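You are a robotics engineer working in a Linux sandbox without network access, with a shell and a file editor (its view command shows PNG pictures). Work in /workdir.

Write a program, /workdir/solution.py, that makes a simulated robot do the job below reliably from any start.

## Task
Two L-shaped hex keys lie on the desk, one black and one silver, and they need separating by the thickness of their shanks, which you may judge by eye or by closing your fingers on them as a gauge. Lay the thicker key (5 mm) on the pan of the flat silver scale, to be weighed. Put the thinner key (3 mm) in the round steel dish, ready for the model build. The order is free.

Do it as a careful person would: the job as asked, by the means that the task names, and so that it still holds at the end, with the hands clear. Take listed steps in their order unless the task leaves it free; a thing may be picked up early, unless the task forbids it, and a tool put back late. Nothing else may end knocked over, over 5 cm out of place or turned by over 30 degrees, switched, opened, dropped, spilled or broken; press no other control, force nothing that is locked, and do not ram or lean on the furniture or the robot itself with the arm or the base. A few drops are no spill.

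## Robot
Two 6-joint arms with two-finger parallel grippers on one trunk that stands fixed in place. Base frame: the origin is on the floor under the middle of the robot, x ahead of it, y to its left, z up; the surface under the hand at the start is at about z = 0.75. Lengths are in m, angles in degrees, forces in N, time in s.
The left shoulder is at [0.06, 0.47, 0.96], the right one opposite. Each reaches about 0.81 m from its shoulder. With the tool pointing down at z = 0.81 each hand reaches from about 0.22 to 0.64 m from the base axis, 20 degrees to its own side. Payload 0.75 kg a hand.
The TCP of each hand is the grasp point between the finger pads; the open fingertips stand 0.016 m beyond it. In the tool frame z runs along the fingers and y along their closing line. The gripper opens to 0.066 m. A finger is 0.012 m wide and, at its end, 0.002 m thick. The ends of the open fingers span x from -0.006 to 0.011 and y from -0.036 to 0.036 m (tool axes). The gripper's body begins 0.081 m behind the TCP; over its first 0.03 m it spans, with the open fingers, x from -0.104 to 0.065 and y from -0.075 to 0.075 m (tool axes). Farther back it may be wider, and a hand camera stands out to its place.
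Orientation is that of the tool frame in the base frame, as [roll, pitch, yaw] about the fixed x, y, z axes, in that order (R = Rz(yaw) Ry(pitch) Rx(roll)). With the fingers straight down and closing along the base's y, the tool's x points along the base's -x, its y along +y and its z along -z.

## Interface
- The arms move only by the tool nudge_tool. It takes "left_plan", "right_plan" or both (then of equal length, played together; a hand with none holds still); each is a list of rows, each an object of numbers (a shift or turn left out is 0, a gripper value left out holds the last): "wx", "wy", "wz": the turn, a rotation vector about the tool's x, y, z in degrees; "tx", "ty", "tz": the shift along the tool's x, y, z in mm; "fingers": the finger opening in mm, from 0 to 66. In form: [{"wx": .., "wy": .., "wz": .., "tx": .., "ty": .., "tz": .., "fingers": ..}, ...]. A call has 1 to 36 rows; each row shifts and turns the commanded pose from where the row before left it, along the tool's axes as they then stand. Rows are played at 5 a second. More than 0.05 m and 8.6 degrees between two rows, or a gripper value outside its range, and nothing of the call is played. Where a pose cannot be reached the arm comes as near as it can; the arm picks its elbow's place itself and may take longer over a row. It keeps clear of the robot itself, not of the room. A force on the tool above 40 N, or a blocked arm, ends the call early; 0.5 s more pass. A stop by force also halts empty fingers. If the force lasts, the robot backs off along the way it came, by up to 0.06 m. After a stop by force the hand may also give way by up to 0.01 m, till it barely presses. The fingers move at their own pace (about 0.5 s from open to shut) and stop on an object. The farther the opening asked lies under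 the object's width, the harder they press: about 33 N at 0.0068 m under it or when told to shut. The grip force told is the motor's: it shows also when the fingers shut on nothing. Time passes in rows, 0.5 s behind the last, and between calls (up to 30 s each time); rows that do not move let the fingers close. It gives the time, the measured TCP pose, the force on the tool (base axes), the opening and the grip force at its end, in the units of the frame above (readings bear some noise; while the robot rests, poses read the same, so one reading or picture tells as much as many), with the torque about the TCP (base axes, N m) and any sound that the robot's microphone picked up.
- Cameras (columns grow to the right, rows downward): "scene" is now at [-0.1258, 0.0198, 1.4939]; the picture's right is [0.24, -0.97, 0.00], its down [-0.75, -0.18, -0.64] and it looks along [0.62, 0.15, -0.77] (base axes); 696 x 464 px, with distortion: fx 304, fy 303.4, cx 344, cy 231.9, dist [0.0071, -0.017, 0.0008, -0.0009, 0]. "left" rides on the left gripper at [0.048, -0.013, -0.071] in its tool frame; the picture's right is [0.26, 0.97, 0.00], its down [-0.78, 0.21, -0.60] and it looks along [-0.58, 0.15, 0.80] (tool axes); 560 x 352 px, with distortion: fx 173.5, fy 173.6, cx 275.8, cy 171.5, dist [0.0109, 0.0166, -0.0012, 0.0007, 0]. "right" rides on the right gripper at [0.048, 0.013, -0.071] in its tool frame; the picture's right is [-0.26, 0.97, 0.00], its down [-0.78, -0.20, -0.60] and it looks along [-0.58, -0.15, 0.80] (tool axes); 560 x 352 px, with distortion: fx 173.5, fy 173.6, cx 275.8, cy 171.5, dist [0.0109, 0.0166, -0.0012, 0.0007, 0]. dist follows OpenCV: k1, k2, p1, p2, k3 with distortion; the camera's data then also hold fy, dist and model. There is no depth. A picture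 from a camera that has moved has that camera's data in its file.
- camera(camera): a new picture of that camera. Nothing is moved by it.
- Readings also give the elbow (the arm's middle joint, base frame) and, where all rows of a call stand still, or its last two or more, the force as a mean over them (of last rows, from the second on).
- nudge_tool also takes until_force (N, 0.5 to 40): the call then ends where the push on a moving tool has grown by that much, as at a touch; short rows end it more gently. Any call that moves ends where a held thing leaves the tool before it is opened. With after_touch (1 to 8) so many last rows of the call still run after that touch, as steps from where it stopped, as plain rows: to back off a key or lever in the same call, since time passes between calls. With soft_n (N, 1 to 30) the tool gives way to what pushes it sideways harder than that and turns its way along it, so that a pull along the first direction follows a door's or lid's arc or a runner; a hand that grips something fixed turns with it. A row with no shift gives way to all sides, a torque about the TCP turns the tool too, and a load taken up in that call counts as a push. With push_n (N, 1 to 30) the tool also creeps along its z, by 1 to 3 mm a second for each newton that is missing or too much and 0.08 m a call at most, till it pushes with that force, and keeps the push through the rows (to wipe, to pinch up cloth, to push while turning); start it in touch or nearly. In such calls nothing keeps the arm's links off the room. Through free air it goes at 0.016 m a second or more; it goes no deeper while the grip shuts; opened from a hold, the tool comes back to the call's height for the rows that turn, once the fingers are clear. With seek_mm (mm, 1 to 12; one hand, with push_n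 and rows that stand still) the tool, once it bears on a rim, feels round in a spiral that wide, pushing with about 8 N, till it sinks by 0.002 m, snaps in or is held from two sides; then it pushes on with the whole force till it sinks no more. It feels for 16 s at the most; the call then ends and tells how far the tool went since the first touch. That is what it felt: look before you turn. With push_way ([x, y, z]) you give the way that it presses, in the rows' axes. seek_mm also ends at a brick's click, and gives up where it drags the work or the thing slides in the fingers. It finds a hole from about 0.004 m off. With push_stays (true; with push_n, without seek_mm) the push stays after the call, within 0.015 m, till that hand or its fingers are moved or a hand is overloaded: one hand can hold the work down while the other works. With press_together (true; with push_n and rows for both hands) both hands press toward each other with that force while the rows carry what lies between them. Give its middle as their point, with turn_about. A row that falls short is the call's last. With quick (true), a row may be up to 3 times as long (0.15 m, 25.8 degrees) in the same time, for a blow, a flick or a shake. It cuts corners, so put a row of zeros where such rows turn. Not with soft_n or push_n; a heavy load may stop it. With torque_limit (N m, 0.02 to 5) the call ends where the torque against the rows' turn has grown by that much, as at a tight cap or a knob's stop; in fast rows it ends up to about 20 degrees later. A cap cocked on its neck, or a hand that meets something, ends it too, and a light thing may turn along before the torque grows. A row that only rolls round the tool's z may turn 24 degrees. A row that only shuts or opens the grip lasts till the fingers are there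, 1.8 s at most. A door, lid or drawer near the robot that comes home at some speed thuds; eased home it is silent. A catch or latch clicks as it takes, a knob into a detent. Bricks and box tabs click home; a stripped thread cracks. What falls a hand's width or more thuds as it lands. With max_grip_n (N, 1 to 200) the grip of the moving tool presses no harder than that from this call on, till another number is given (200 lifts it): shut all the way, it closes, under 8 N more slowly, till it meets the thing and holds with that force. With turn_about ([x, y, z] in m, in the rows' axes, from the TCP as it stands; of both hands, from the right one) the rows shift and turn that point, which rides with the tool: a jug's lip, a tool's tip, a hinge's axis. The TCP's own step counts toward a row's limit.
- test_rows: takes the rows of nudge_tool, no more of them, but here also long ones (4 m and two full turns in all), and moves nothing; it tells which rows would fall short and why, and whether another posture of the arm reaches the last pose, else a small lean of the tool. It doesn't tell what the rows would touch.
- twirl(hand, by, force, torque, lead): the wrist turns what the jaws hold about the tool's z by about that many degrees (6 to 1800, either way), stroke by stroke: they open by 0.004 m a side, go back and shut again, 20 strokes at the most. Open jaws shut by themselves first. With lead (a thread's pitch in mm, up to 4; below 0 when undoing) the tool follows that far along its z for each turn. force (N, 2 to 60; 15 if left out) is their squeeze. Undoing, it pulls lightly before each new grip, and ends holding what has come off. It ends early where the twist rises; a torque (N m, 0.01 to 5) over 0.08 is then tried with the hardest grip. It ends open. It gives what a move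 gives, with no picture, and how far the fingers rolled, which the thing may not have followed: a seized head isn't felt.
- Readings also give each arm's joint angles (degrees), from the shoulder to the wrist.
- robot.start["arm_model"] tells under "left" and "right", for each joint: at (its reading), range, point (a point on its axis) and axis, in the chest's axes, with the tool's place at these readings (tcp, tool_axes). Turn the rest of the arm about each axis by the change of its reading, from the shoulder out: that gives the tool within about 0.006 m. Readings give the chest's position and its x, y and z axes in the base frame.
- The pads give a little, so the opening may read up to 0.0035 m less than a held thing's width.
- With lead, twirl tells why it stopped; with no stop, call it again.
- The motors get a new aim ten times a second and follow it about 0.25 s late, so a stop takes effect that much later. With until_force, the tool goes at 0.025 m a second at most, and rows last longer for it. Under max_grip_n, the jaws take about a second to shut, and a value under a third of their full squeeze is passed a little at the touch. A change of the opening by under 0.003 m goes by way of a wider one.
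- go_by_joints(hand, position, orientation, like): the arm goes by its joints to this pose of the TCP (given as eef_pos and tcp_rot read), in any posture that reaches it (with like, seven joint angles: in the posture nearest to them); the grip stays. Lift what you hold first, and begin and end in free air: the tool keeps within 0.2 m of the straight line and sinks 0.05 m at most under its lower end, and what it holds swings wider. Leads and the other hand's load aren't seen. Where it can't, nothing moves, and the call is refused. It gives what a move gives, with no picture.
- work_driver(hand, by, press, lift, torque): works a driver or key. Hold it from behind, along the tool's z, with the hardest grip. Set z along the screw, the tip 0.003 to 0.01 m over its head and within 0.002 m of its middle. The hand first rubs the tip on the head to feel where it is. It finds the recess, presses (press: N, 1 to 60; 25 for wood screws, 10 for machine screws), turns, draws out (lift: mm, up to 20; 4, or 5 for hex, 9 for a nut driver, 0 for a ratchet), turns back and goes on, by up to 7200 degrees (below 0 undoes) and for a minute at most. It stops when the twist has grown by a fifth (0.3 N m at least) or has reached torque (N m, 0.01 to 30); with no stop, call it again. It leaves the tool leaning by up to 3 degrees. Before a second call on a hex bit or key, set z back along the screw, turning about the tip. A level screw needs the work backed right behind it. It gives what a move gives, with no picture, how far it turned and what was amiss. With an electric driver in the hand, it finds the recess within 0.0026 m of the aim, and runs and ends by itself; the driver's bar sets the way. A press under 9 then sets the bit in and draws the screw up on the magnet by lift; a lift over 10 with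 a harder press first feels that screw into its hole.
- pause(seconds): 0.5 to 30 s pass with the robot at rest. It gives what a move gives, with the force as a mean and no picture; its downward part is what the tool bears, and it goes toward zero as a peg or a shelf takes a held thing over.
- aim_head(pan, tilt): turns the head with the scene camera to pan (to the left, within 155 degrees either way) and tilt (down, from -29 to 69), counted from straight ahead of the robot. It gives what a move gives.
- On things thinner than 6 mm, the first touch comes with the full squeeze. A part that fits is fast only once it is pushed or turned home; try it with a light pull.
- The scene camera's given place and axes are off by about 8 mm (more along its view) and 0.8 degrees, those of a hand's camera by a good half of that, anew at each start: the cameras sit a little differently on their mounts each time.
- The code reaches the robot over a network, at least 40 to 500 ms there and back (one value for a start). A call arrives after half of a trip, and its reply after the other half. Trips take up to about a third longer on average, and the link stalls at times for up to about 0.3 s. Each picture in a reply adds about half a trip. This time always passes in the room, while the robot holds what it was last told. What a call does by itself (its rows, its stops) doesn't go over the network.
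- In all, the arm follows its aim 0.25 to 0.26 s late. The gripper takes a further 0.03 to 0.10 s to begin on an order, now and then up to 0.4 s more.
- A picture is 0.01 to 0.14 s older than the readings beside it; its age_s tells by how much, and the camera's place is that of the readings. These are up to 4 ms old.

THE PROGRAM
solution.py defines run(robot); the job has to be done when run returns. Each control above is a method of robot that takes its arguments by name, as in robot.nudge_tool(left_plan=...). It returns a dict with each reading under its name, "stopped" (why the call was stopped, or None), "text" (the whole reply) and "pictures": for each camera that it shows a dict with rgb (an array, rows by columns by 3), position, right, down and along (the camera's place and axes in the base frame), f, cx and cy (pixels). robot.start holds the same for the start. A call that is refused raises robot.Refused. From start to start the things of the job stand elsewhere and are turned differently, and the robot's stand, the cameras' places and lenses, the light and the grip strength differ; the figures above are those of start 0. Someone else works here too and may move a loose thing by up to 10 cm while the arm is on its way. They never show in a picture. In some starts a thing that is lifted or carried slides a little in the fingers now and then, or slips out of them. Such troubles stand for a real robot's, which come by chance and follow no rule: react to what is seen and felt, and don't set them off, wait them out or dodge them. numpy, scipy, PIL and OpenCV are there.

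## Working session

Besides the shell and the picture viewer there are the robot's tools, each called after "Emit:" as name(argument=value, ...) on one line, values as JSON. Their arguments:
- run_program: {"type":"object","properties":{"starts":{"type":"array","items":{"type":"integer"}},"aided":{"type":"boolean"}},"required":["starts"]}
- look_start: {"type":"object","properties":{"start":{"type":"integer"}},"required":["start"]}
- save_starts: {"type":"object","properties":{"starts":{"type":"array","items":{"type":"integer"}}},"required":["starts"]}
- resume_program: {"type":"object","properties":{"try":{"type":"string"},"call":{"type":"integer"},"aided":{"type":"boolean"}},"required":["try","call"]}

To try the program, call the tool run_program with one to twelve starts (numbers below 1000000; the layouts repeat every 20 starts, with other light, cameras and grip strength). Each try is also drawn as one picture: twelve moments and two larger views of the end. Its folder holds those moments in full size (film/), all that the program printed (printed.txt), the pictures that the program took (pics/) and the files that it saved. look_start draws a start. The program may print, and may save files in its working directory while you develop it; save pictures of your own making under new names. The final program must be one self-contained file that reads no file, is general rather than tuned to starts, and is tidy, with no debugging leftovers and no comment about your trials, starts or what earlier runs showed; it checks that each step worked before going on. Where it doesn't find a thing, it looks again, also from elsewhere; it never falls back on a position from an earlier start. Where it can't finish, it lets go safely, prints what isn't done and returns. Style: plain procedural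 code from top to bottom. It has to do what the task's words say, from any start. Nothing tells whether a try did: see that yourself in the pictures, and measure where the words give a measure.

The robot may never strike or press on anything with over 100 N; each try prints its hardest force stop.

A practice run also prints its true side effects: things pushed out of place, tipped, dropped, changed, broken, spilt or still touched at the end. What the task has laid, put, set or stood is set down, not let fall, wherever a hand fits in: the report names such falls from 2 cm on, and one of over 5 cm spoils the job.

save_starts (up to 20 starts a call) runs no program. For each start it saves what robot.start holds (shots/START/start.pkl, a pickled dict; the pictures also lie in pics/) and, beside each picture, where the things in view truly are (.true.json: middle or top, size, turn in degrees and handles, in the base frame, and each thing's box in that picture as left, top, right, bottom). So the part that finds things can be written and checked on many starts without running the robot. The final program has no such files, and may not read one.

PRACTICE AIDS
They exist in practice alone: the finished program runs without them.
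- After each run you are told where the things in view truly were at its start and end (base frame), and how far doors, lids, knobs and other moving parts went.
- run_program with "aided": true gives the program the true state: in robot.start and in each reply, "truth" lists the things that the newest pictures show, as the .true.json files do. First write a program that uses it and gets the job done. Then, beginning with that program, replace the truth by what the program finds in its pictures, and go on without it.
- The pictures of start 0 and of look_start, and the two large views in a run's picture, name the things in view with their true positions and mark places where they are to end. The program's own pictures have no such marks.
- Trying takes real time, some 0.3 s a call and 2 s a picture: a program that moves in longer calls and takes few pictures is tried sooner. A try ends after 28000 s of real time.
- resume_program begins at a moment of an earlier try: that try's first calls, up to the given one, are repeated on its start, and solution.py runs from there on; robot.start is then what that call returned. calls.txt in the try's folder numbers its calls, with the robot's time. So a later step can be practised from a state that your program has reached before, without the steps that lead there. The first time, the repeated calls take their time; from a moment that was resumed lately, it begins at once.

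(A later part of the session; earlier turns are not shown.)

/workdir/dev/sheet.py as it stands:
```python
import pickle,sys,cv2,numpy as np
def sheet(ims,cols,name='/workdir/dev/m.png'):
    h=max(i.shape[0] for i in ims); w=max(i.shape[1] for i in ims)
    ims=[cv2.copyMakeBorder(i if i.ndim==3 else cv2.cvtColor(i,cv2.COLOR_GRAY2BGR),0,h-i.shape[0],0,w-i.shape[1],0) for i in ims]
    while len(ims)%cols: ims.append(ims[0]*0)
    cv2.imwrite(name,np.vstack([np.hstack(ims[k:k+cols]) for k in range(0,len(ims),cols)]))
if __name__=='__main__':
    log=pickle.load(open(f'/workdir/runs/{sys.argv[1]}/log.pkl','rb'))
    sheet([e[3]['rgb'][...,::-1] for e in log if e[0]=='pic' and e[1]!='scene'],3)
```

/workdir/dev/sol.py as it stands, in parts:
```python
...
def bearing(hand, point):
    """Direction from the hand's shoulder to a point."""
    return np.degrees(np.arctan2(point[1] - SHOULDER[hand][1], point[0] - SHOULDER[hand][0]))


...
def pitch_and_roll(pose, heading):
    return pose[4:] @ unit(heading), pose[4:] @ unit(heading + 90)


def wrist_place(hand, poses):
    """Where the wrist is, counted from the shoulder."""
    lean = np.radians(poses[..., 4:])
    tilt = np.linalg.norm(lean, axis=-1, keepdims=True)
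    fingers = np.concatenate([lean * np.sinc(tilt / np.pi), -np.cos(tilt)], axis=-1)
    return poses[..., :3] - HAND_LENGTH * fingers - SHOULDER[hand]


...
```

Emit:
run_program(starts=[87,89,85,94], aided=true)

```text
start 87: the program ran to its end; ended at 339 s after 217 calls; force stops 0; side effects: none; picture: runs/016_start87/film.png
truly, at the start (base frame, m): 5 mm black hex key middle [0.369, -0.01, 0.752], turned 150.0 degrees; parts scale pan top [0.608, 0.07, 0.768], turned -90.0 degrees; 3 mm silver hex key middle [0.391, -0.172, 0.751], turned -141.0 degrees; steel parts dish middle [0.54, -0.259, 0.76], turned -137.0 degrees; parts scale tare button middle [0.504, 0.015, 0.769], slid to -0.0 (shut 0.0, open 0.002); parts scale middle [0.59, 0.07, 0.759], turned -90.0 degrees; hub carrier middle [0.618, -0.464, 0.766], turned -70.0 degrees; drive shaft middle [0.678, -0.39, 0.753], turned -94.0 degrees; hub carrier middle [0.617, -0.512, 0.766], turned -120.0 degrees; drive shaft middle [0.7, -0.39, 0.753], turned -84.0 degrees
truly, at the end (base frame, m): 5 mm black hex key middle [0.626, 0.084, 0.77], turned -122.0 degrees; parts scale pan top [0.608, 0.07, 0.768], turned -90.0 degrees; 3 mm silver hex key middle [0.542, -0.26, 0.756], turned -150.0 degrees; steel parts dish middle [0.541, -0.259, 0.76], turned -137.0 degrees; hub carrier middle [0.618, -0.464, 0.766], turned -70.0 degrees; instruction sheet middle [0.435, 0.7, 0.75], its own corners [[0.323, 0.763, 0.75], [0.338, 0.615, 0.75], [0.547, 0.637, 0.75], [0.532, 0.784, 0.75]], 100% lying open; hub carrier middle [0.617, -0.512, 0.766], turned -120.0 degrees; model shock absorber middle [0.616, -0.565, 0.757], turned -90.0 degrees; model shock absorber middle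 [0.616, -0.6, 0.757], turned -90.0 degrees; small screwdriver middle [0.685, 0.314, 0.758], turned 7.0 degrees
truly, parts that move: parts scale tare button slides from 0 (shut) to 2 (open) mm: -0 at the start, -0 to -0 on the way, -0 at the end; tester knob turns from 0 (shut) to 135 (open) degrees: 45 at the start, 45 to 45 on the way, 45 at the end; tester switch slides from 0 (shut) to 10 (open) mm: 0 at the start, 0 to 0 on the way, 0 at the end; shock absorber rod slides from 0 (shut) to 11 (open) mm: -0 at the start, -0 to -0 on the way, -0 at the end; right suspension arm turns from 0 (shut) to 22 (open) degrees: -0 at the start, -0 to -0 on the way, -0 at the end; crown gear turns from 0 (shut) to 360 (open) degrees: -0 at the start, -0 to -0 on the way, -0 at the end; pinion shaft turns from 0 (shut) to 360 (open) degrees: -0 at the start, -0 to -0 on the way, -0 at the end
The fingers could not be lined up with the thick key; looking again.
Holding the thin key; the fingers read 1.9 mm.
HARNESS lay right thin dish True 87.1
HARNESS takes thick to [ 0.36  -0.151]
Holding the thick key; the fingers read 4.1 mm.
HARNESS lay right thick desk True 148.6
HARNESS relay spot [0.387 0.023]
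Holding the thick key; the fingers read 4.8 mm.
HARNESS lay right thick desk True 226.8
Holding the thick key; the fingers read 4.8 mm.
HARNESS lay left thick scale True 320.1
Done: the thick key to the scale.
Done: the thin key to the dish.

start 89: the program ran to its end; ended at 292 s after 239 calls; force stops 0; side effects: none; picture: runs/016_start89/film.png
truly, at the start (base frame, m): 5 mm black hex key middle [0.316, 0.273, 0.752], turned -46.0 degrees; parts scale pan top [0.508, 0.17, 0.768], turned -90.0 degrees; 3 mm silver hex key middle [0.419, 0.004, 0.751], turned 13.0 degrees; steel parts dish middle [0.482, -0.082, 0.76], turned -68.0 degrees; steel washer middle [0.469, -0.059, 0.755], turned -28.0 degrees; steel washer middle [0.49, -0.055, 0.755], turned -68.0 degrees; parts scale tare button middle [0.404, 0.115, 0.769], slid to -0.0 (shut 0.0, open 0.002); parts scale middle [0.49, 0.17, 0.759], turned -90.0 degrees; small screwdriver middle [0.586, 0.414, 0.758], turned 7.0 degrees; drive shaft middle [0.578, -0.29, 0.753], turned -94.0 degrees; hub carrier middle [0.518, -0.364, 0.766], turned -70.0 degrees; drive shaft middle [0.6, -0.29, 0.753], turned -84.0 degrees; thread lock tube middle [0.679, 0.338, 0.756], turned 39.0 degrees; gearbox cover middle [0.688, -0.082, 0.761], turned 176.0 degrees; art brush middle [0.615, 0.53, 0.755], turned 2.0 degrees; hub carrier middle [0.517, -0.412, 0.766], turned -120.0 degrees
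truly, at the end (base frame, m): 5 mm black hex key middle [0.513, 0.169, 0.77], turned -50.0 degrees; parts scale pan top [0.508, 0.17, 0.768], turned -90.0 degrees; 3 mm silver hex key middle [0.485, -0.084, 0.756], turned -89.0 degrees; steel parts dish middle [0.482, -0.081, 0.76], turned -68.0 degrees; hub carrier middle [0.517, -0.412, 0.766], turned -120.0 degrees; hub carrier middle [0.518, -0.364, 0.766], turned -70.0 degrees; model shock absorber middle [0.517, -0.465, 0.757], turned -90.0 degrees; model shock absorber middle [0.517, -0.5, 0.757], turned -90.0 degrees; small screwdriver middle [0.586, 0.414, 0.758], turned 7.0 degrees; tester knob middle [0.62, -0.445, 0.782], turned to 45.0 degrees (shut 0.0, open 135.0); drive shaft middle [0.578, -0.29, 0.753], turned -94.0 degrees; parts scale middle [0.49, 0.17, 0.759], turned -90.0 degrees; parts scale tare button middle [0.404, 0.115, 0.769], slid to -0.0 (shut 0.0, open 0.002); servo tester middle [0.631, -0.445, 0.763], turned -90.0 degrees; drive shaft middle [0.6, -0.29, 0.753], turned -84.0 degrees; narrow model wheel middle [0.525, -0.685, 0.771], turned -40.0 degrees
truly, parts that move: parts scale tare button slides from 0 (shut) to 2 (open) mm: -0 at the start, -0 to -0 on the way, -0 at the end; shock absorber rod slides from 0 (shut) to 11 (open) mm: -0 at the start, -0 to -0 on the way, -0 at the end; tester knob turns from 0 (shut) to 135 (open) degrees: 45 at the start, 45 to 45 on the way, 45 at the end; right suspension arm turns from 0 (shut) to 22 (open) degrees: -0 at the start, -0 to -0 on the way, -0 at the end
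The fingers could not be lined up with the thick key; looking again.
HARNESS takes thin to [0.306 0.149]
Holding the thin key; the fingers read 1.4 mm.
The key slipped from the fingers.
HARNESS lay left thin desk False 50.0
Holding the thick key; the fingers read 4.8 mm.
HARNESS lay left thick scale True 100.6
HARNESS takes thin to [0.312 0.167]
Holding the thin key; the fingers read 1.7 mm.
HARNESS lay left thin desk True 160.2
HARNESS relay spot [ 0.312 -0.052]
Holding the thin key; the fingers read 2.0 mm.
HARNESS lay left thin desk True 220.1
Holding the thin key; the fingers read 2.0 mm.
HARNESS lay right thin dish True 276.9
Done: the thick key to the scale.
Done: the thin key to the dish.

start 85: the program ran to its end; ended at 254 s after 193 calls; force stops 0; side effects: none; picture: runs/016_start85/film.png
truly, at the start (base frame, m): 5 mm black hex key middle [0.411, 0.042, 0.752], turned 50.0 degrees; parts scale pan top [0.608, 0.07, 0.768], turned -90.0 degrees; 3 mm silver hex key middle [0.462, -0.268, 0.751], turned 165.0 degrees; steel parts dish middle [0.475, -0.126, 0.76], turned -140.0 degrees; parts scale tare button middle [0.504, 0.015, 0.769], slid to -0.0 (shut 0.0, open 0.002); parts scale middle [0.59, 0.07, 0.759], turned -90.0 degrees; small screwdriver middle [0.685, 0.314, 0.758], turned 7.0 degrees
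truly, at the end (base frame, m): 5 mm black hex key middle [0.61, 0.072, 0.77], turned -116.0 degrees; parts scale pan top [0.608, 0.07, 0.768], turned -90.0 degrees; 3 mm silver hex key middle [0.477, -0.127, 0.757], turned -171.0 degrees; steel parts dish middle [0.475, -0.126, 0.76], turned -140.0 degrees; instruction sheet middle [0.435, 0.7, 0.75], its own corners [[0.323, 0.763, 0.75], [0.338, 0.615, 0.75], [0.547, 0.637, 0.75], [0.532, 0.785, 0.75]], 100% lying open; hub carrier middle [0.618, -0.464, 0.766], turned -70.0 degrees; hub carrier middle [0.617, -0.511, 0.766], turned -120.0 degrees; model shock absorber middle [0.617, -0.565, 0.757], turned -90.0 degrees; model shock absorber middle [0.617, -0.6, 0.757], turned -90.0 degrees; small screwdriver middle [0.685, 0.314, 0.758], turned 7.0 degrees; steel washer middle [0.494, -0.106, 0.755], turned -100.0 degrees
truly, parts that move: parts scale tare button slides from 0 (shut) to 2 (open) mm: -0 at the start, -0 to -0 on the way, -0 at the end; shock absorber rod slides from 0 (shut) to 11 (open) mm: -0 at the start, -0 to -0 on the way, -0 at the end; right suspension arm turns from 0 (shut) to 22 (open) degrees: -0 at the start, -0 to -0 on the way, -0 at the end; pinion shaft turns from 0 (shut) to 360 (open) degrees: -0 at the start, -0 to -0 on the way, -0 at the end; crown gear turns from 0 (shut) to 360 (open) degrees: -0 at the start, -0 to -0 on the way, -0 at the end
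HARNESS takes thick to [ 0.354 -0.151]
Holding the thick key; the fingers read 4.6 mm.
HARNESS lay right thick desk True 54.7
Holding the thin key; the fingers read 1.9 mm.
HARNESS lay right thin dish True 109.6
HARNESS relay spot [0.396 0.026]
Holding the thick key; the fingers read 4.6 mm.
HARNESS lay right thick desk True 167.0
Holding the thick key; the fingers read 4.9 mm.
HARNESS lay left thick scale True 238.0
Done: the thick key to the scale.
Done: the thin key to the dish.

start 94: the program ran to its end; ended at 569 s after 400 calls; force stops 0; side effects: none; picture: runs/016_start94/film.png
truly, at the start (base frame, m): 5 mm black hex key middle [0.285, 0.171, 0.752], turned -57.0 degrees; parts scale pan top [0.508, 0.12, 0.768], turned -90.0 degrees; 3 mm silver hex key middle [0.342, -0.058, 0.751], turned 54.0 degrees; steel parts dish middle [0.497, -0.066, 0.76], turned -77.0 degrees; parts scale tare button middle [0.404, 0.065, 0.769], slid to -0.0 (shut 0.0, open 0.002); parts scale middle [0.49, 0.12, 0.759], turned -90.0 degrees; small screwdriver middle [0.586, 0.364, 0.758], turned 7.0 degrees; drive shaft middle [0.578, -0.34, 0.753], turned -94.0 degrees; hub carrier middle [0.518, -0.414, 0.766], turned -70.0 degrees; drive shaft middle [0.6, -0.34, 0.753], turned -84.0 degrees
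truly, at the end (base frame, m): 5 mm black hex key middle [0.497, 0.119, 0.77], turned -21.0 degrees; parts scale pan top [0.508, 0.12, 0.768], turned -90.0 degrees; 3 mm silver hex key middle [0.503, -0.07, 0.756], turned 91.0 degrees; steel parts dish middle [0.498, -0.065, 0.76], turned -77.0 degrees; hub carrier middle [0.518, -0.414, 0.766], turned -70.0 degrees; hub carrier middle [0.517, -0.462, 0.766], turned -120.0 degrees; model shock absorber middle [0.517, -0.515, 0.757], turned -90.0 degrees; model shock absorber middle [0.516, -0.55, 0.757], turned -90.0 degrees; small screwdriver middle [0.586, 0.364, 0.758], turned 7.0 degrees; drive shaft middle [0.578, -0.34, 0.753], turned -94.0 degrees; tester knob middle [0.62, -0.495, 0.782], turned to 45.0 degrees (shut 0.0, open 135.0); drive shaft middle [0.6, -0.34, 0.753], turned -84.0 degrees; art brush middle [0.6, 0.508, 0.755], turned -1.0 degrees; instruction sheet middle [0.335, 0.75, 0.75], its own corners [[0.223, 0.813, 0.75], [0.238, 0.665, 0.75], [0.447, 0.687, 0.75], [0.432, 0.834, 0.75]], 100% lying open; art brush middle [0.615, 0.48, 0.755], turned 2.0 degrees; servo tester middle [0.631, -0.495, 0.763], turned -90.0 degrees
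truly, parts that move: parts scale tare button slides from 0 (shut) to 2 (open) mm: -0 at the start, -0 to -0 on the way, -0 at the end; tester knob turns from 0 (shut) to 135 (open) degrees: 45 at the start, 45 to 45 on the way, 45 at the end; right suspension arm turns from 0 (shut) to 22 (open) degrees: -0 at the start, -0 to -0 on the way, -0 at the end; shock absorber rod slides from 0 (shut) to 11 (open) mm: -0 at the start, -0 to -0 on the way, -0 at the end; tester switch slides from 0 (shut) to 10 (open) mm: 0 at the start, 0 to 0 on the way, 0 at the end; crown gear turns from 0 (shut) to 360 (open) degrees: -0 at the start, -0 to -0 on the way, -0 at the end
HARNESS takes thick to [ 0.36  -0.151]
Holding the thick key; the fingers read 4.6 mm.
HARNESS lay right thick desk True 64.1
The fingers could not be lined up with the thin key; looking again.
HARNESS relay spot [0.297 0.014]
Holding the thick key; the fingers read 4.7 mm.
The key slipped from the fingers.
HARNESS lay right thick desk False 132.3
HARNESS takes thin to [0.312 0.155]
Holding the thin key; the fingers read 1.4 mm.
The key slipped from the fingers.
HARNESS lay left thin desk False 178.1
HARNESS relay spot [0.291 0.044]
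Holding the thick key; the fingers read 4.7 mm.
HARNESS lay right thick desk True 243.2
HARNESS takes thin to [0.312 0.158]
Holding the thin key; the fingers read 2.0 mm.
HARNESS lay left thin desk True 314.2
Holding the thick key; the fingers read 4.7 mm.
The key slipped from the fingers.
HARNESS lay left thick scale False 357.1
HARNESS relay spot [ 0.312 -0.061]
Holding the thin key; the fingers read 2.0 mm.
HARNESS lay left thin desk True 424.1
Holding the thick key; the fingers read 4.8 mm.
HARNESS lay left thick scale True 489.0
Holding the thin key; the fingers read 2.0 mm.
HARNESS lay right thin dish True 551.3
Done: the thick key to the scale.
Done: the thin key to the dish.
```

```bash
cd /workdir/dev; python3 show.py 016_start89 1 - 14 160 | cut -c1-200 | grep -v "deliver head"; echo; python3 show.py 016_start94 1 - 64 360 | cut -c1-200 | grep -v "deliver head"
```

```text
  pic5 deliver right [467.  -90.3 892.3  43. ] | dish 0.51 (488,-86) 70
  pic5 deliver right [467.  -90.3 892.3  43. ] | thick 0.78 (296,323) -47 ; thin 0.62 (419,4) -166
  pic6 deliver left [405.7  28.5 866.7 -52.2] | thin 0.76 (423,1) -161 ; thick 0.36 (436,93) -173
  pic7 line_up left [419.3   3.7 794.9  18.8] | thin 0.75 (422,-2) -162
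  pic8 line_up left [417.6  -3.1 765.9  18.1] | thin 0.66 (422,-3) -165
  touch 1.4: 754.2/4 751.4/4 751.4/7 751.4/10 F [-0.2, 0.0, 13.6] pose [417.1  -3.3 751.4  17.9   7.1  -1.9]
  drawn to [417.7  -5.7 752.1  17.9   7.3  -2.1]
 pick_up left True t=45.7 w=1.4
   carry 47.2 left [418.4  -6.3 760.   17.9   7.5  -2.4] miss [  0.8  -0.6 -29.4] w 0.0 F7 lags [1.6 0.1] stopped in row 5 (left hand): the held thing left the tool; the comman
  carry z 10 30 42 False w=0.0
deliver thin False t=50.0
  pic10 deliver left [293.2 322.4 876.4 -32.5] | thick 0.91 (299,317) -43 ; thin 0.34 (352,307) -141
  pic11 line_up left [305.5 310.8 802.8 -42.4] | thick 0.93 (299,315) -43
  pic12 line_up left [304.2 308.7 766.7 -42.6] | thick 0.86 (299,314) -44
  touch 0.4: 755.2/3 752.3/3 750.5/4 750.4/7 F [-1.4, 2.6, 26.5] pose [304.3 308.8 750.4 -42.7  -0.4  -0.4]
  drawn to [306.4 308.8 750.4 -42.9   0.4  -0.6]
 pick_up left True t=74.7 w=4.8
  carry z 40 36 35 36 34 37 True w=4.8
  pic13 lay head | scale 0.23 (490,171) -0
  touch 0.1: 772.3/4 768.6/3 768.5/6 768.1/9 F [-14.0, 9.5, 9.5] pose [507.1 155.1 768.1 -43.9   0.2  -1.1]
deliver thick False t=100.6
  pic15 deliver right [468.4 -96.6 885.1  41.9] | dish 0.55 (487,-86) 54
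  line 0.0035
  pic15 deliver right [468.4 -96.6 885.1  41.9] | thick 0.71 (519,165) -49 ; thin 0.66 (421,-6) -167
  pic16 deliver left [407.1  16.6 868.2 -52.5] | thin 0.78 (422,0) -163 ; thick 0.44 (448,94) -173
  pic17 line_up left [417.6   2.1 796.4  16.9] | thin 0.75 (422,-3) -163
  pic18 line_up left [418.3  -3.5 784.2  16.8] | thin 0.70 (423,-4) -166
  touch 1.4: 754.5/4 751.3/4 751.4/7 751.4/10 F [-1.9, 2.2, 11.7] pose [419.   -6.  751.4  16.7   6.9  -2.4]
  drawn to [419.2  -7.5 750.5  16.6   7.3  -2.8]
 pick_up left True t=138.4 w=1.7
  carry z 33 46 46 45 42 True w=1.7
  touch 0.6: 752.8/4 750.4/5 750.6/8 750.6/11 F [-2.7, 4.1, 18.7] pose [308.6 160.8 750.6  -9.8   5.4  -5.2]

deliver thick False t=64.1
  pic5 deliver right [469.1 -78.2 887.3  43.3] | dish 0.52 (504,-67) 36
  pic5 deliver right [469.1 -78.2 887.3  43.3] | thick 0.79 (348,-142) -87 ; thin 0.56 (347,-56) -122
  pic6 deliver left [334.5 -29.7 868.8 -61.1] | thick 0.75 (348,-162) -86 ; thin 0.74 (341,-72) -121
  pic7 line_up left [ 337.4  -74.6  797.5 -120.8] | thin 0.63 (346,-68) -121
  pic8 line_up left [ 343.2  -70.5  765.3 -120.6] | thin 0.40 (348,-68) -118
deliver thin False t=93.2
  pic9 lies_on head | 
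  pic10 deliver right [ 339.7 -150.4  870.2   48.5] | thick 0.92 (357,-149) -87 ; thin 0.62 (352,-65) -125
  pic11 line_up right [ 356.5 -153.7  801.2   93.3] | thick 0.94 (353,-149) -87
  pic12 line_up right [ 353.2 -155.4  780.4   93.4] | thick 0.92 (352,-147) -86
free spot [297.  14.]
  touch 0.2: 752.3/6 750.3/7 750.2/10 750.2/13 F [-9.1, -10.2, 20.5] pose [ 351.9 -156.4  750.2   93.3   -0.5   -0.5]
  drawn to [ 354.8 -153.5  749.9   93.4    0.1    0. ]
 pick_up right True t=130.4 w=4.7
  carry z 34 False w=0.0
deliver thick False t=132.3
   park 133.2 right [ 353.2 -155.2  783.8   93.3   -0.3   -0.4] miss [ 10.3  11.  -96.2] w 0.0 F9 lags [ 1.6 -0.9] stopped in row 1 (right hand): the held thing left the tool; the comma
  pic14 deliver right [468.8 -88.  882.8  42.5] | dish 0.54 (502,-67) 104
  pic14 deliver right [468.8 -88.  882.8  42.5] | thick 0.72 (379,-140) -79 ; thin 0.57 (350,-63) -123
  pic15 deliver left [335.6 -36.8 873.4 -61. ] | thin 0.75 (340,-72) -121 ; thick 0.74 (373,-152) -76
  pic16 line_up left [ 337.1  -75.2  802.3 -121.4] | thin 0.62 (346,-68) -121
  pic17 line_up left [ 343.5  -72.5  769.4 -121.2] | thin 0.43 (347,-68) -120
  touch 4.6: 759.1/4 754.7/3 754.7/6 754.6/9 F [-8.7, 15.3, 13.2] pose [ 343.5  -70.4  754.6 -121.1   -3.   -12.1]
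  drawn to [ 345.5  -73.4  755.5 -121.    -2.9  -12.9]
 pick_up left True t=172.5 w=1.4
   carry 176.7 left [ 339.8  -22.6  800.6 -114.1   -1.1  -13.5] miss [ 1.2 -3.7  8. ] w 0.0 F2 lags [ 2.9 -0.2] stopped in row 6 (left hand): the held thing left the tool; the comman
  carry z 39 51 48 False w=0.0
deliver thin False t=178.1
  pic18 lies_on head | 
  pic19 deliver right [ 367.1 -157.2  865.4   45.4] | thick 0.92 (384,-143) -76 ; thin 0.53 (336,-23) -155
  pic20 line_up right [ 381.6 -151.2  794.4  103.9] | thick 0.94 (380,-141) -76
  pic21 line_up right [ 381.1 -147.5  782.2  104.4] | thick 0.93 (380,-141) -76
free spot [291.  44.]
  touch 0.4: 754.7/4 751.4/3 750.4/5 750.4/8 F [-5.8, -5.4, 14.3] pose [ 380.7 -149.1  750.4  104.3   -0.2   -0.4]
  drawn to [ 382.7 -147.2  749.9  104.4    0.2    0.3]
 pick_up right True t=219.6 w=4.7
  carry z 39 35 36 36 36 True w=4.7
  touch -0.6: 753.1/1 750.3/1 749.5/4 749.4/6 F [0.4, -1.6, 10.5] pose [286.2  40.7 749.4  95.2  -0.    0.1]
deliver thick False t=243.2
  pic23 deliver right [472.9 -86.1 888.7  42.6] | dish 0.54 (502,-67) 28
  line 0.0027
  pic23 deliver right [472.9 -86.1 888.7  42.6] | thick 0.82 (288,44) -87 ; thin 0.64 (336,-17) -159
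  pic24 deliver left [327.8  -1.2 873.2 -60.2] | thin 0.73 (323,-27) -155 ; thin 0.67 (274,21) -82
  pic25 line_up left [319.6 -29.1 804.3  25. ] | thin 0.79 (325,-21) -156
  pic26 line_up left [320.7 -24.3 783.2  23.6] | thin 0.64 (327,-21) -159
  touch 0.7: 754.9/10 750.9/9 750.8/12 750.7/14 F [-10.3, 19.7, 12.7] pose [320.7 -21.8 750.7  23.5  -0.3   0.4]
  drawn to [322.7 -25.2 750.6  23.4   0.3  -0.4]
 pick_up left True t=287.2 w=2.0
  carry z 36 46 38 43 45 39 44 40 True w=2.0
  touch 1.4: 755.3/8 753.2/9 751.6/10 751.4/13 F [-2.0, 1.8, 16.9] pose [298.3 164.  751.4  -2.6  -0.2   0. ]
deliver thin False t=314.2
  pic27 lies_on head | 
  pic28 deliver left [274.9  51.9 868.4 -62.7] | thick 0.92 (274,37) -83 ; thick 0.42 (365,86) -87
  pic29 line_up left [274.4  32.3 796.8 -83. ] | thick 0.88 (277,42) -82
  pic30 line_up left [278.   36.3 783.1 -81.6] | thick 0.86 (279,42) -82
  touch 0.4: 752.9/8 750.8/9 750.5/12 750.4/15 F [-1.5, 3.6, 14.5] pose [280.5  33.7 750.4 -81.8   0.1  -0.2]
  drawn to [279.8  31.7 750.3 -81.9   0.1  -0.6]
 pick_up left True t=353.0 w=4.7
  carry z 33 40 False w=0.0
deliver thick False t=357.1
   park 358.1 left [329.9  51.  790.3 -81.1   0.3  -0.2] miss [  7.3 -10.8 -89.7] w 0.0 F11 lags [ 1.5 -1. ] stopped in row 2 (left hand): the held thing left the tool; the comman
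```

```bash
cd /workdir/dev; python3 - <<'E'
import pickle,glob,numpy as np
from sol import *
np.set_printoptions(precision=1,suppress=True,linewidth=200)
for d in sorted(glob.glob('/workdir/runs/01[04-6]_*')):
    log=pickle.load(open(d+'/log.pkl','rb')); stack=[]; rec=None
    for e in log:
        if e[0]=='in':
            stack.append(e[1])
            if e[1]=='pick_up': rec=dict(hand=e[2][0],kind=e[2][1]['kind'],grip=e[2][2],ws=[],zs=[])
            continue
        stack.pop(); s=e[4]
        if rec is None: continue
        h=rec['hand']
        if e[1]=='touch_down' and 'pick_up' in stack: rec['touch']=s['meas'][h]; rec['zs'].append(0)
        elif e[1]=='command' and stack[-1:] in (['pick_up'],) and 'touch' in rec: rec['zs'].append((s['meas'][h][2]-rec['touch'][2])*1000)
        elif e[1]=='pick_up': rec['w']=s['reading'][h+'_gripper_width']*1000; rec['t']=s['t']; rec['F']=s['reading'][h+'_wrist_force']
        elif e[1]=='command' and 'carry' in stack: rec['ws'].append(round(s['reading'][h+'_gripper_width']*1000,1)); rec['t1']=s['t']
        elif e[1]=='carry':
            if rec['kind']=='thin' or not e[3] or rec['w']<4.4:
                print(d[-11:],h,rec['kind'],'w',rec['w'],'ok' if e[3] else f"LOST after {rec['t1']-rec['t']:.1f}s",'lean',np.array(pitch_and_roll(rec['touch'],rec['touch'][3])),'turn',round(rec['touch'][3]-bearing(h,rec['touch'])),'span',round(np.linalg.norm(wrist_place(h,rec['touch'])),3),'dz',np.array(rec['zs']),'Fz',rec['F'][2],rec['ws'][:1],rec['ws'][-2:])
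            rec=None
E
```

```text
010_start40 right thin w 2.1 ok lean [ 3.  -0.3] turn -37 span 0.556 dz [ 0.   0.3  0.2 -0.1  0.1] Fz 10.0 [2.1] [2.1, 2.1]
010_start43 right thin w 2.1 ok lean [0.2 0. ] turn -29 span 0.432 dz [ 0.   0.  -0.1 -0.4 -0.3] Fz 9.8 [2.1] [2.1, 2.1]
010_start46 right thin w 2.1 ok lean [-0.6  0.2] turn 33 span 0.427 dz [ 0.  -0.1  0.1  0.1  0.1] Fz 8.5 [2.1] [2.1, 2.1]
010_start47 right thin w 2.0 ok lean [-0.4 -0.1] turn 1 span 0.446 dz [ 0.  -0.1  0.1  0.1 -0. ] Fz 9.4 [2.0] [2.0, 2.0]
010_start48 right thin w 2.1 ok lean [-0.1  0.2] turn -63 span 0.42 dz [ 0.   0.2  0.1 -0.2 -0. ] Fz 11.2 [2.1] [2.1, 2.1]
010_start48 left thick w 4.8 LOST after 2.1s lean [5.8 2.3] turn -61 span 0.571 dz [ 0.   0.2  0.2 -0.  -0. ] Fz 8.1 [0.0] [0.0]
010_start49 right thin w 1.9 ok lean [6.  1.9] turn -39 span 0.563 dz [ 0.   0.8 -0.1 -0.1 -0.4] Fz 7.5 [1.9] [1.9, 1.9]
010_start51 left thick w 4.7 LOST after 6.1s lean [-0.4 -0.1] turn 10 span 0.413 dz [ 0.  -0.  -0.  -0.3 -0.1] Fz 8.0 [4.7] [4.7, 0.0]
010_start51 right thin w 2.0 ok lean [0.1 0.2] turn -80 span 0.465 dz [ 0.  -0.2  0.  -0.1 -0.1] Fz 9.2 [2.0] [2.0, 2.0]
010_start52 right thin w 2.0 ok lean [0.2 0.3] turn 32 span 0.431 dz [ 0.  -0.2 -0.   0.1  0.1] Fz 10.8 [2.0] [2.0, 2.0]
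014_start62 right thin w 2.1 ok lean [0.  0.1] turn 65 span 0.502 dz [ 0.   0.   0.1 -0.  -0.1] Fz 8.8 [2.1] [1.8, 1.8]
014_start64 left thick w 4.8 LOST after 6.1s lean [0.1 0. ] turn 38 span 0.322 dz [ 0.   0.2  0.3 -0.  -0.1] Fz 8.0 [4.8] [4.8, 0.0]
014_start64 right thin w 1.9 ok lean [0. 0.] turn -12 span 0.533 dz [ 0.  -0.1 -0.  -0.3 -0.5] Fz 8.1 [1.9] [1.9, 1.9]
014_start67 right thin w 2.0 ok lean [-0.3 -0.1] turn 0 span 0.45 dz [ 0.  -0.1  0.1  0.2  0.1] Fz 6.6 [2.0] [2.0, 2.0]
014_start73 right thin w 1.9 ok lean [-0.3  0. ] turn 18 span 0.493 dz [ 0.   0.8  0.6  0.1 -0. ] Fz 8.4 [1.9] [1.9, 1.9]
014_start74 right thin w 2.0 ok lean [0.2 0. ] turn 2 span 0.497 dz [ 0.   0.2 -0.  -0.3 -0.2] Fz 10.7 [2.0] [2.0, 2.0]
014_start75 right thin w 2.0 ok lean [ 0.2 -0.4] turn 75 span 0.54 dz [ 0.   0.9  1.7  0.1 -0.1] Fz 8.7 [2.0] [2.0, 2.0]
014_start76 right thin w 2.0 ok lean [0.4 0.1] turn -1 span 0.532 dz [ 0.   0.   0.2 -0.3 -0.5] Fz 9.5 [2.0] [2.0, 2.0]
014_start77 right thin w 1.9 ok lean [ 0.3 -0.4] turn 31 span 0.449 dz [ 0.   0.1  0.3 -0.  -0. ] Fz 8.8 [1.9] [1.9, 1.9]
014_start78 right thin w 2.0 ok lean [3.3 0.1] turn -50 span 0.563 dz [0.  0.6 1.6 0.3 0.3] Fz 7.9 [2.0] [2.0, 2.0]
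014_start79 left thick w 4.7 LOST after 5.8s lean [-9.1 -1.8] turn 9 span 0.512 dz [ 0.   0.2 -0.2 -0.3 -0.3] Fz 10.5 [4.7] [4.7, 0.0]
014_start79 right thin w 2.0 ok lean [0.  0.6] turn 45 span 0.479 dz [ 0.  -0.1  0.1  0.1 -0. ] Fz 10.6 [2.0] [2.0, 2.0]
015_start81 right thin w 2.0 ok lean [-0.3  0.1] turn -14 span 0.506 dz [ 0.  -0.  -0.3 -0.2 -0.2] Fz 9.9 [2.0] [2.0, 2.0]
015_start81 right thin w 2.0 ok lean [-0.3  0.5] turn 31 span 0.46 dz [ 0.   0.2 -0.1 -0.   0.1] Fz 8.7 [2.0] [2.0, 2.0]
015_start82 right thin w 1.9 ok lean [-0.2  0.2] turn 66 span 0.5 dz [ 0.  -0.   0.1 -0.3 -0.1] Fz 9.2 [1.9] [1.9, 1.9]
015_start83 right thin w 2.0 ok lean [0.2 0. ] turn -29 span 0.435 dz [ 0.  -0.  -0.1 -0.2 -0.4] Fz 9.7 [2.0] [2.0, 2.0]
015_start83 right thin w 2.0 ok lean [3.6 0.1] turn -26 span 0.562 dz [ 0.  -0.4 -0.6 -0.8 -0.7] Fz 4.9 [2.0] [2.0, 2.0]
015_start83 right thin w 2.0 ok lean [-0.1  0.1] turn -30 span 0.5 dz [ 0.   0.1  0.3  0.3 -0.1] Fz -6.7 [2.0] [2.0, 2.0]
015_start84 left thin w 2.1 ok lean [-0.   0.2] turn -72 span 0.531 dz [ 0.   0.2  0.3 -0.1 -0.1] Fz 8.2 [2.1] [2.1, 2.1]
016_start85 right thin w 1.9 ok lean [-0.1 -0. ] turn -41 span 0.461 dz [ 0.  -0.   0.4  0.3  0.2] Fz 13.0 [1.9] [1.9, 1.9]
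016_start87 right thin w 1.9 ok lean [-0.3 -0.1] turn -1 span 0.448 dz [ 0.  -0.2 -0.1 -0.1 -0.1] Fz 13.1 [1.9] [1.9, 1.9]
016_start87 right thick w 4.1000000000000005 ok lean [9.5 7.8] turn -75 span 0.586 dz [ 0.   0.2  0.2 -1.2 -1.3] Fz 6.0 [4.1] [4.1, 4.1]
016_start89 left thin w 1.4 LOST after 4.3s lean [ 6.2 -4. ] turn 71 span 0.571 dz [ 0.  -0.  -0.1 -0.9  0.7] Fz 8.4 [0.0] [0.0, 0.0]
016_start89 left thin w 1.7 ok lean [ 5.9 -4.3] turn 70 span 0.574 dz [ 0.  -0.1  0.1 -0.6 -0.9] Fz 5.7 [1.7] [1.7, 1.7]
016_start89 left thin w 2.0 ok lean [-0.3  0.5] turn 42 span 0.395 dz [ 0.  -0.1 -0.  -0.   0. ] Fz 14.3 [2.0] [2.0, 2.0]
016_start89 right thin w 2.0 ok lean [-0.1  0.2] turn 21 span 0.483 dz [ 0.   0.  -0.3 -0.2 -0.4] Fz 6.1 [2.0] [2.0, 2.0]
016_start94 right thick w 4.7 LOST after 1.9s lean [-0.5  0.5] turn 46 span 0.431 dz [ 0.  -0.  -0.  -0.2 -0.3] Fz 12.8 [0.0] [0.0]
016_start94 left thin w 1.4 LOST after 5.6s lean [11.9  3.6] turn -59 span 0.576 dz [ 0.   0.5  2.3 -0.3  0.9] Fz 9.1 [1.7] [0.0, 0.0]
016_start94 left thin w 2.0 ok lean [-0.1  0.5] turn 86 span 0.559 dz [ 0.   0.2  0.3 -0.  -0.1] Fz 6.6 [2.0] [2.0, 2.0]
016_start94 left thick w 4.7 LOST after 4.1s lean [0.2 0.1] turn -19 span 0.488 dz [ 0.   0.2  0.3 -0.1 -0.1] Fz 9.9 [4.7] [4.7, 0.0]
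016_start94 left thin w 2.0 ok lean [-0.3  0.1] turn 52 span 0.392 dz [ 0.   0.2  0.2 -0.3 -0.4] Fz 10.4 [1.8] [1.8, 1.8]
016_start94 right thin w 2.0 ok lean [0.1 0.2] turn -66 span 0.491 dz [0.  0.1 0.1 0.1 0.1] Fz 12.2 [2.0] [2.0, 2.0]
```

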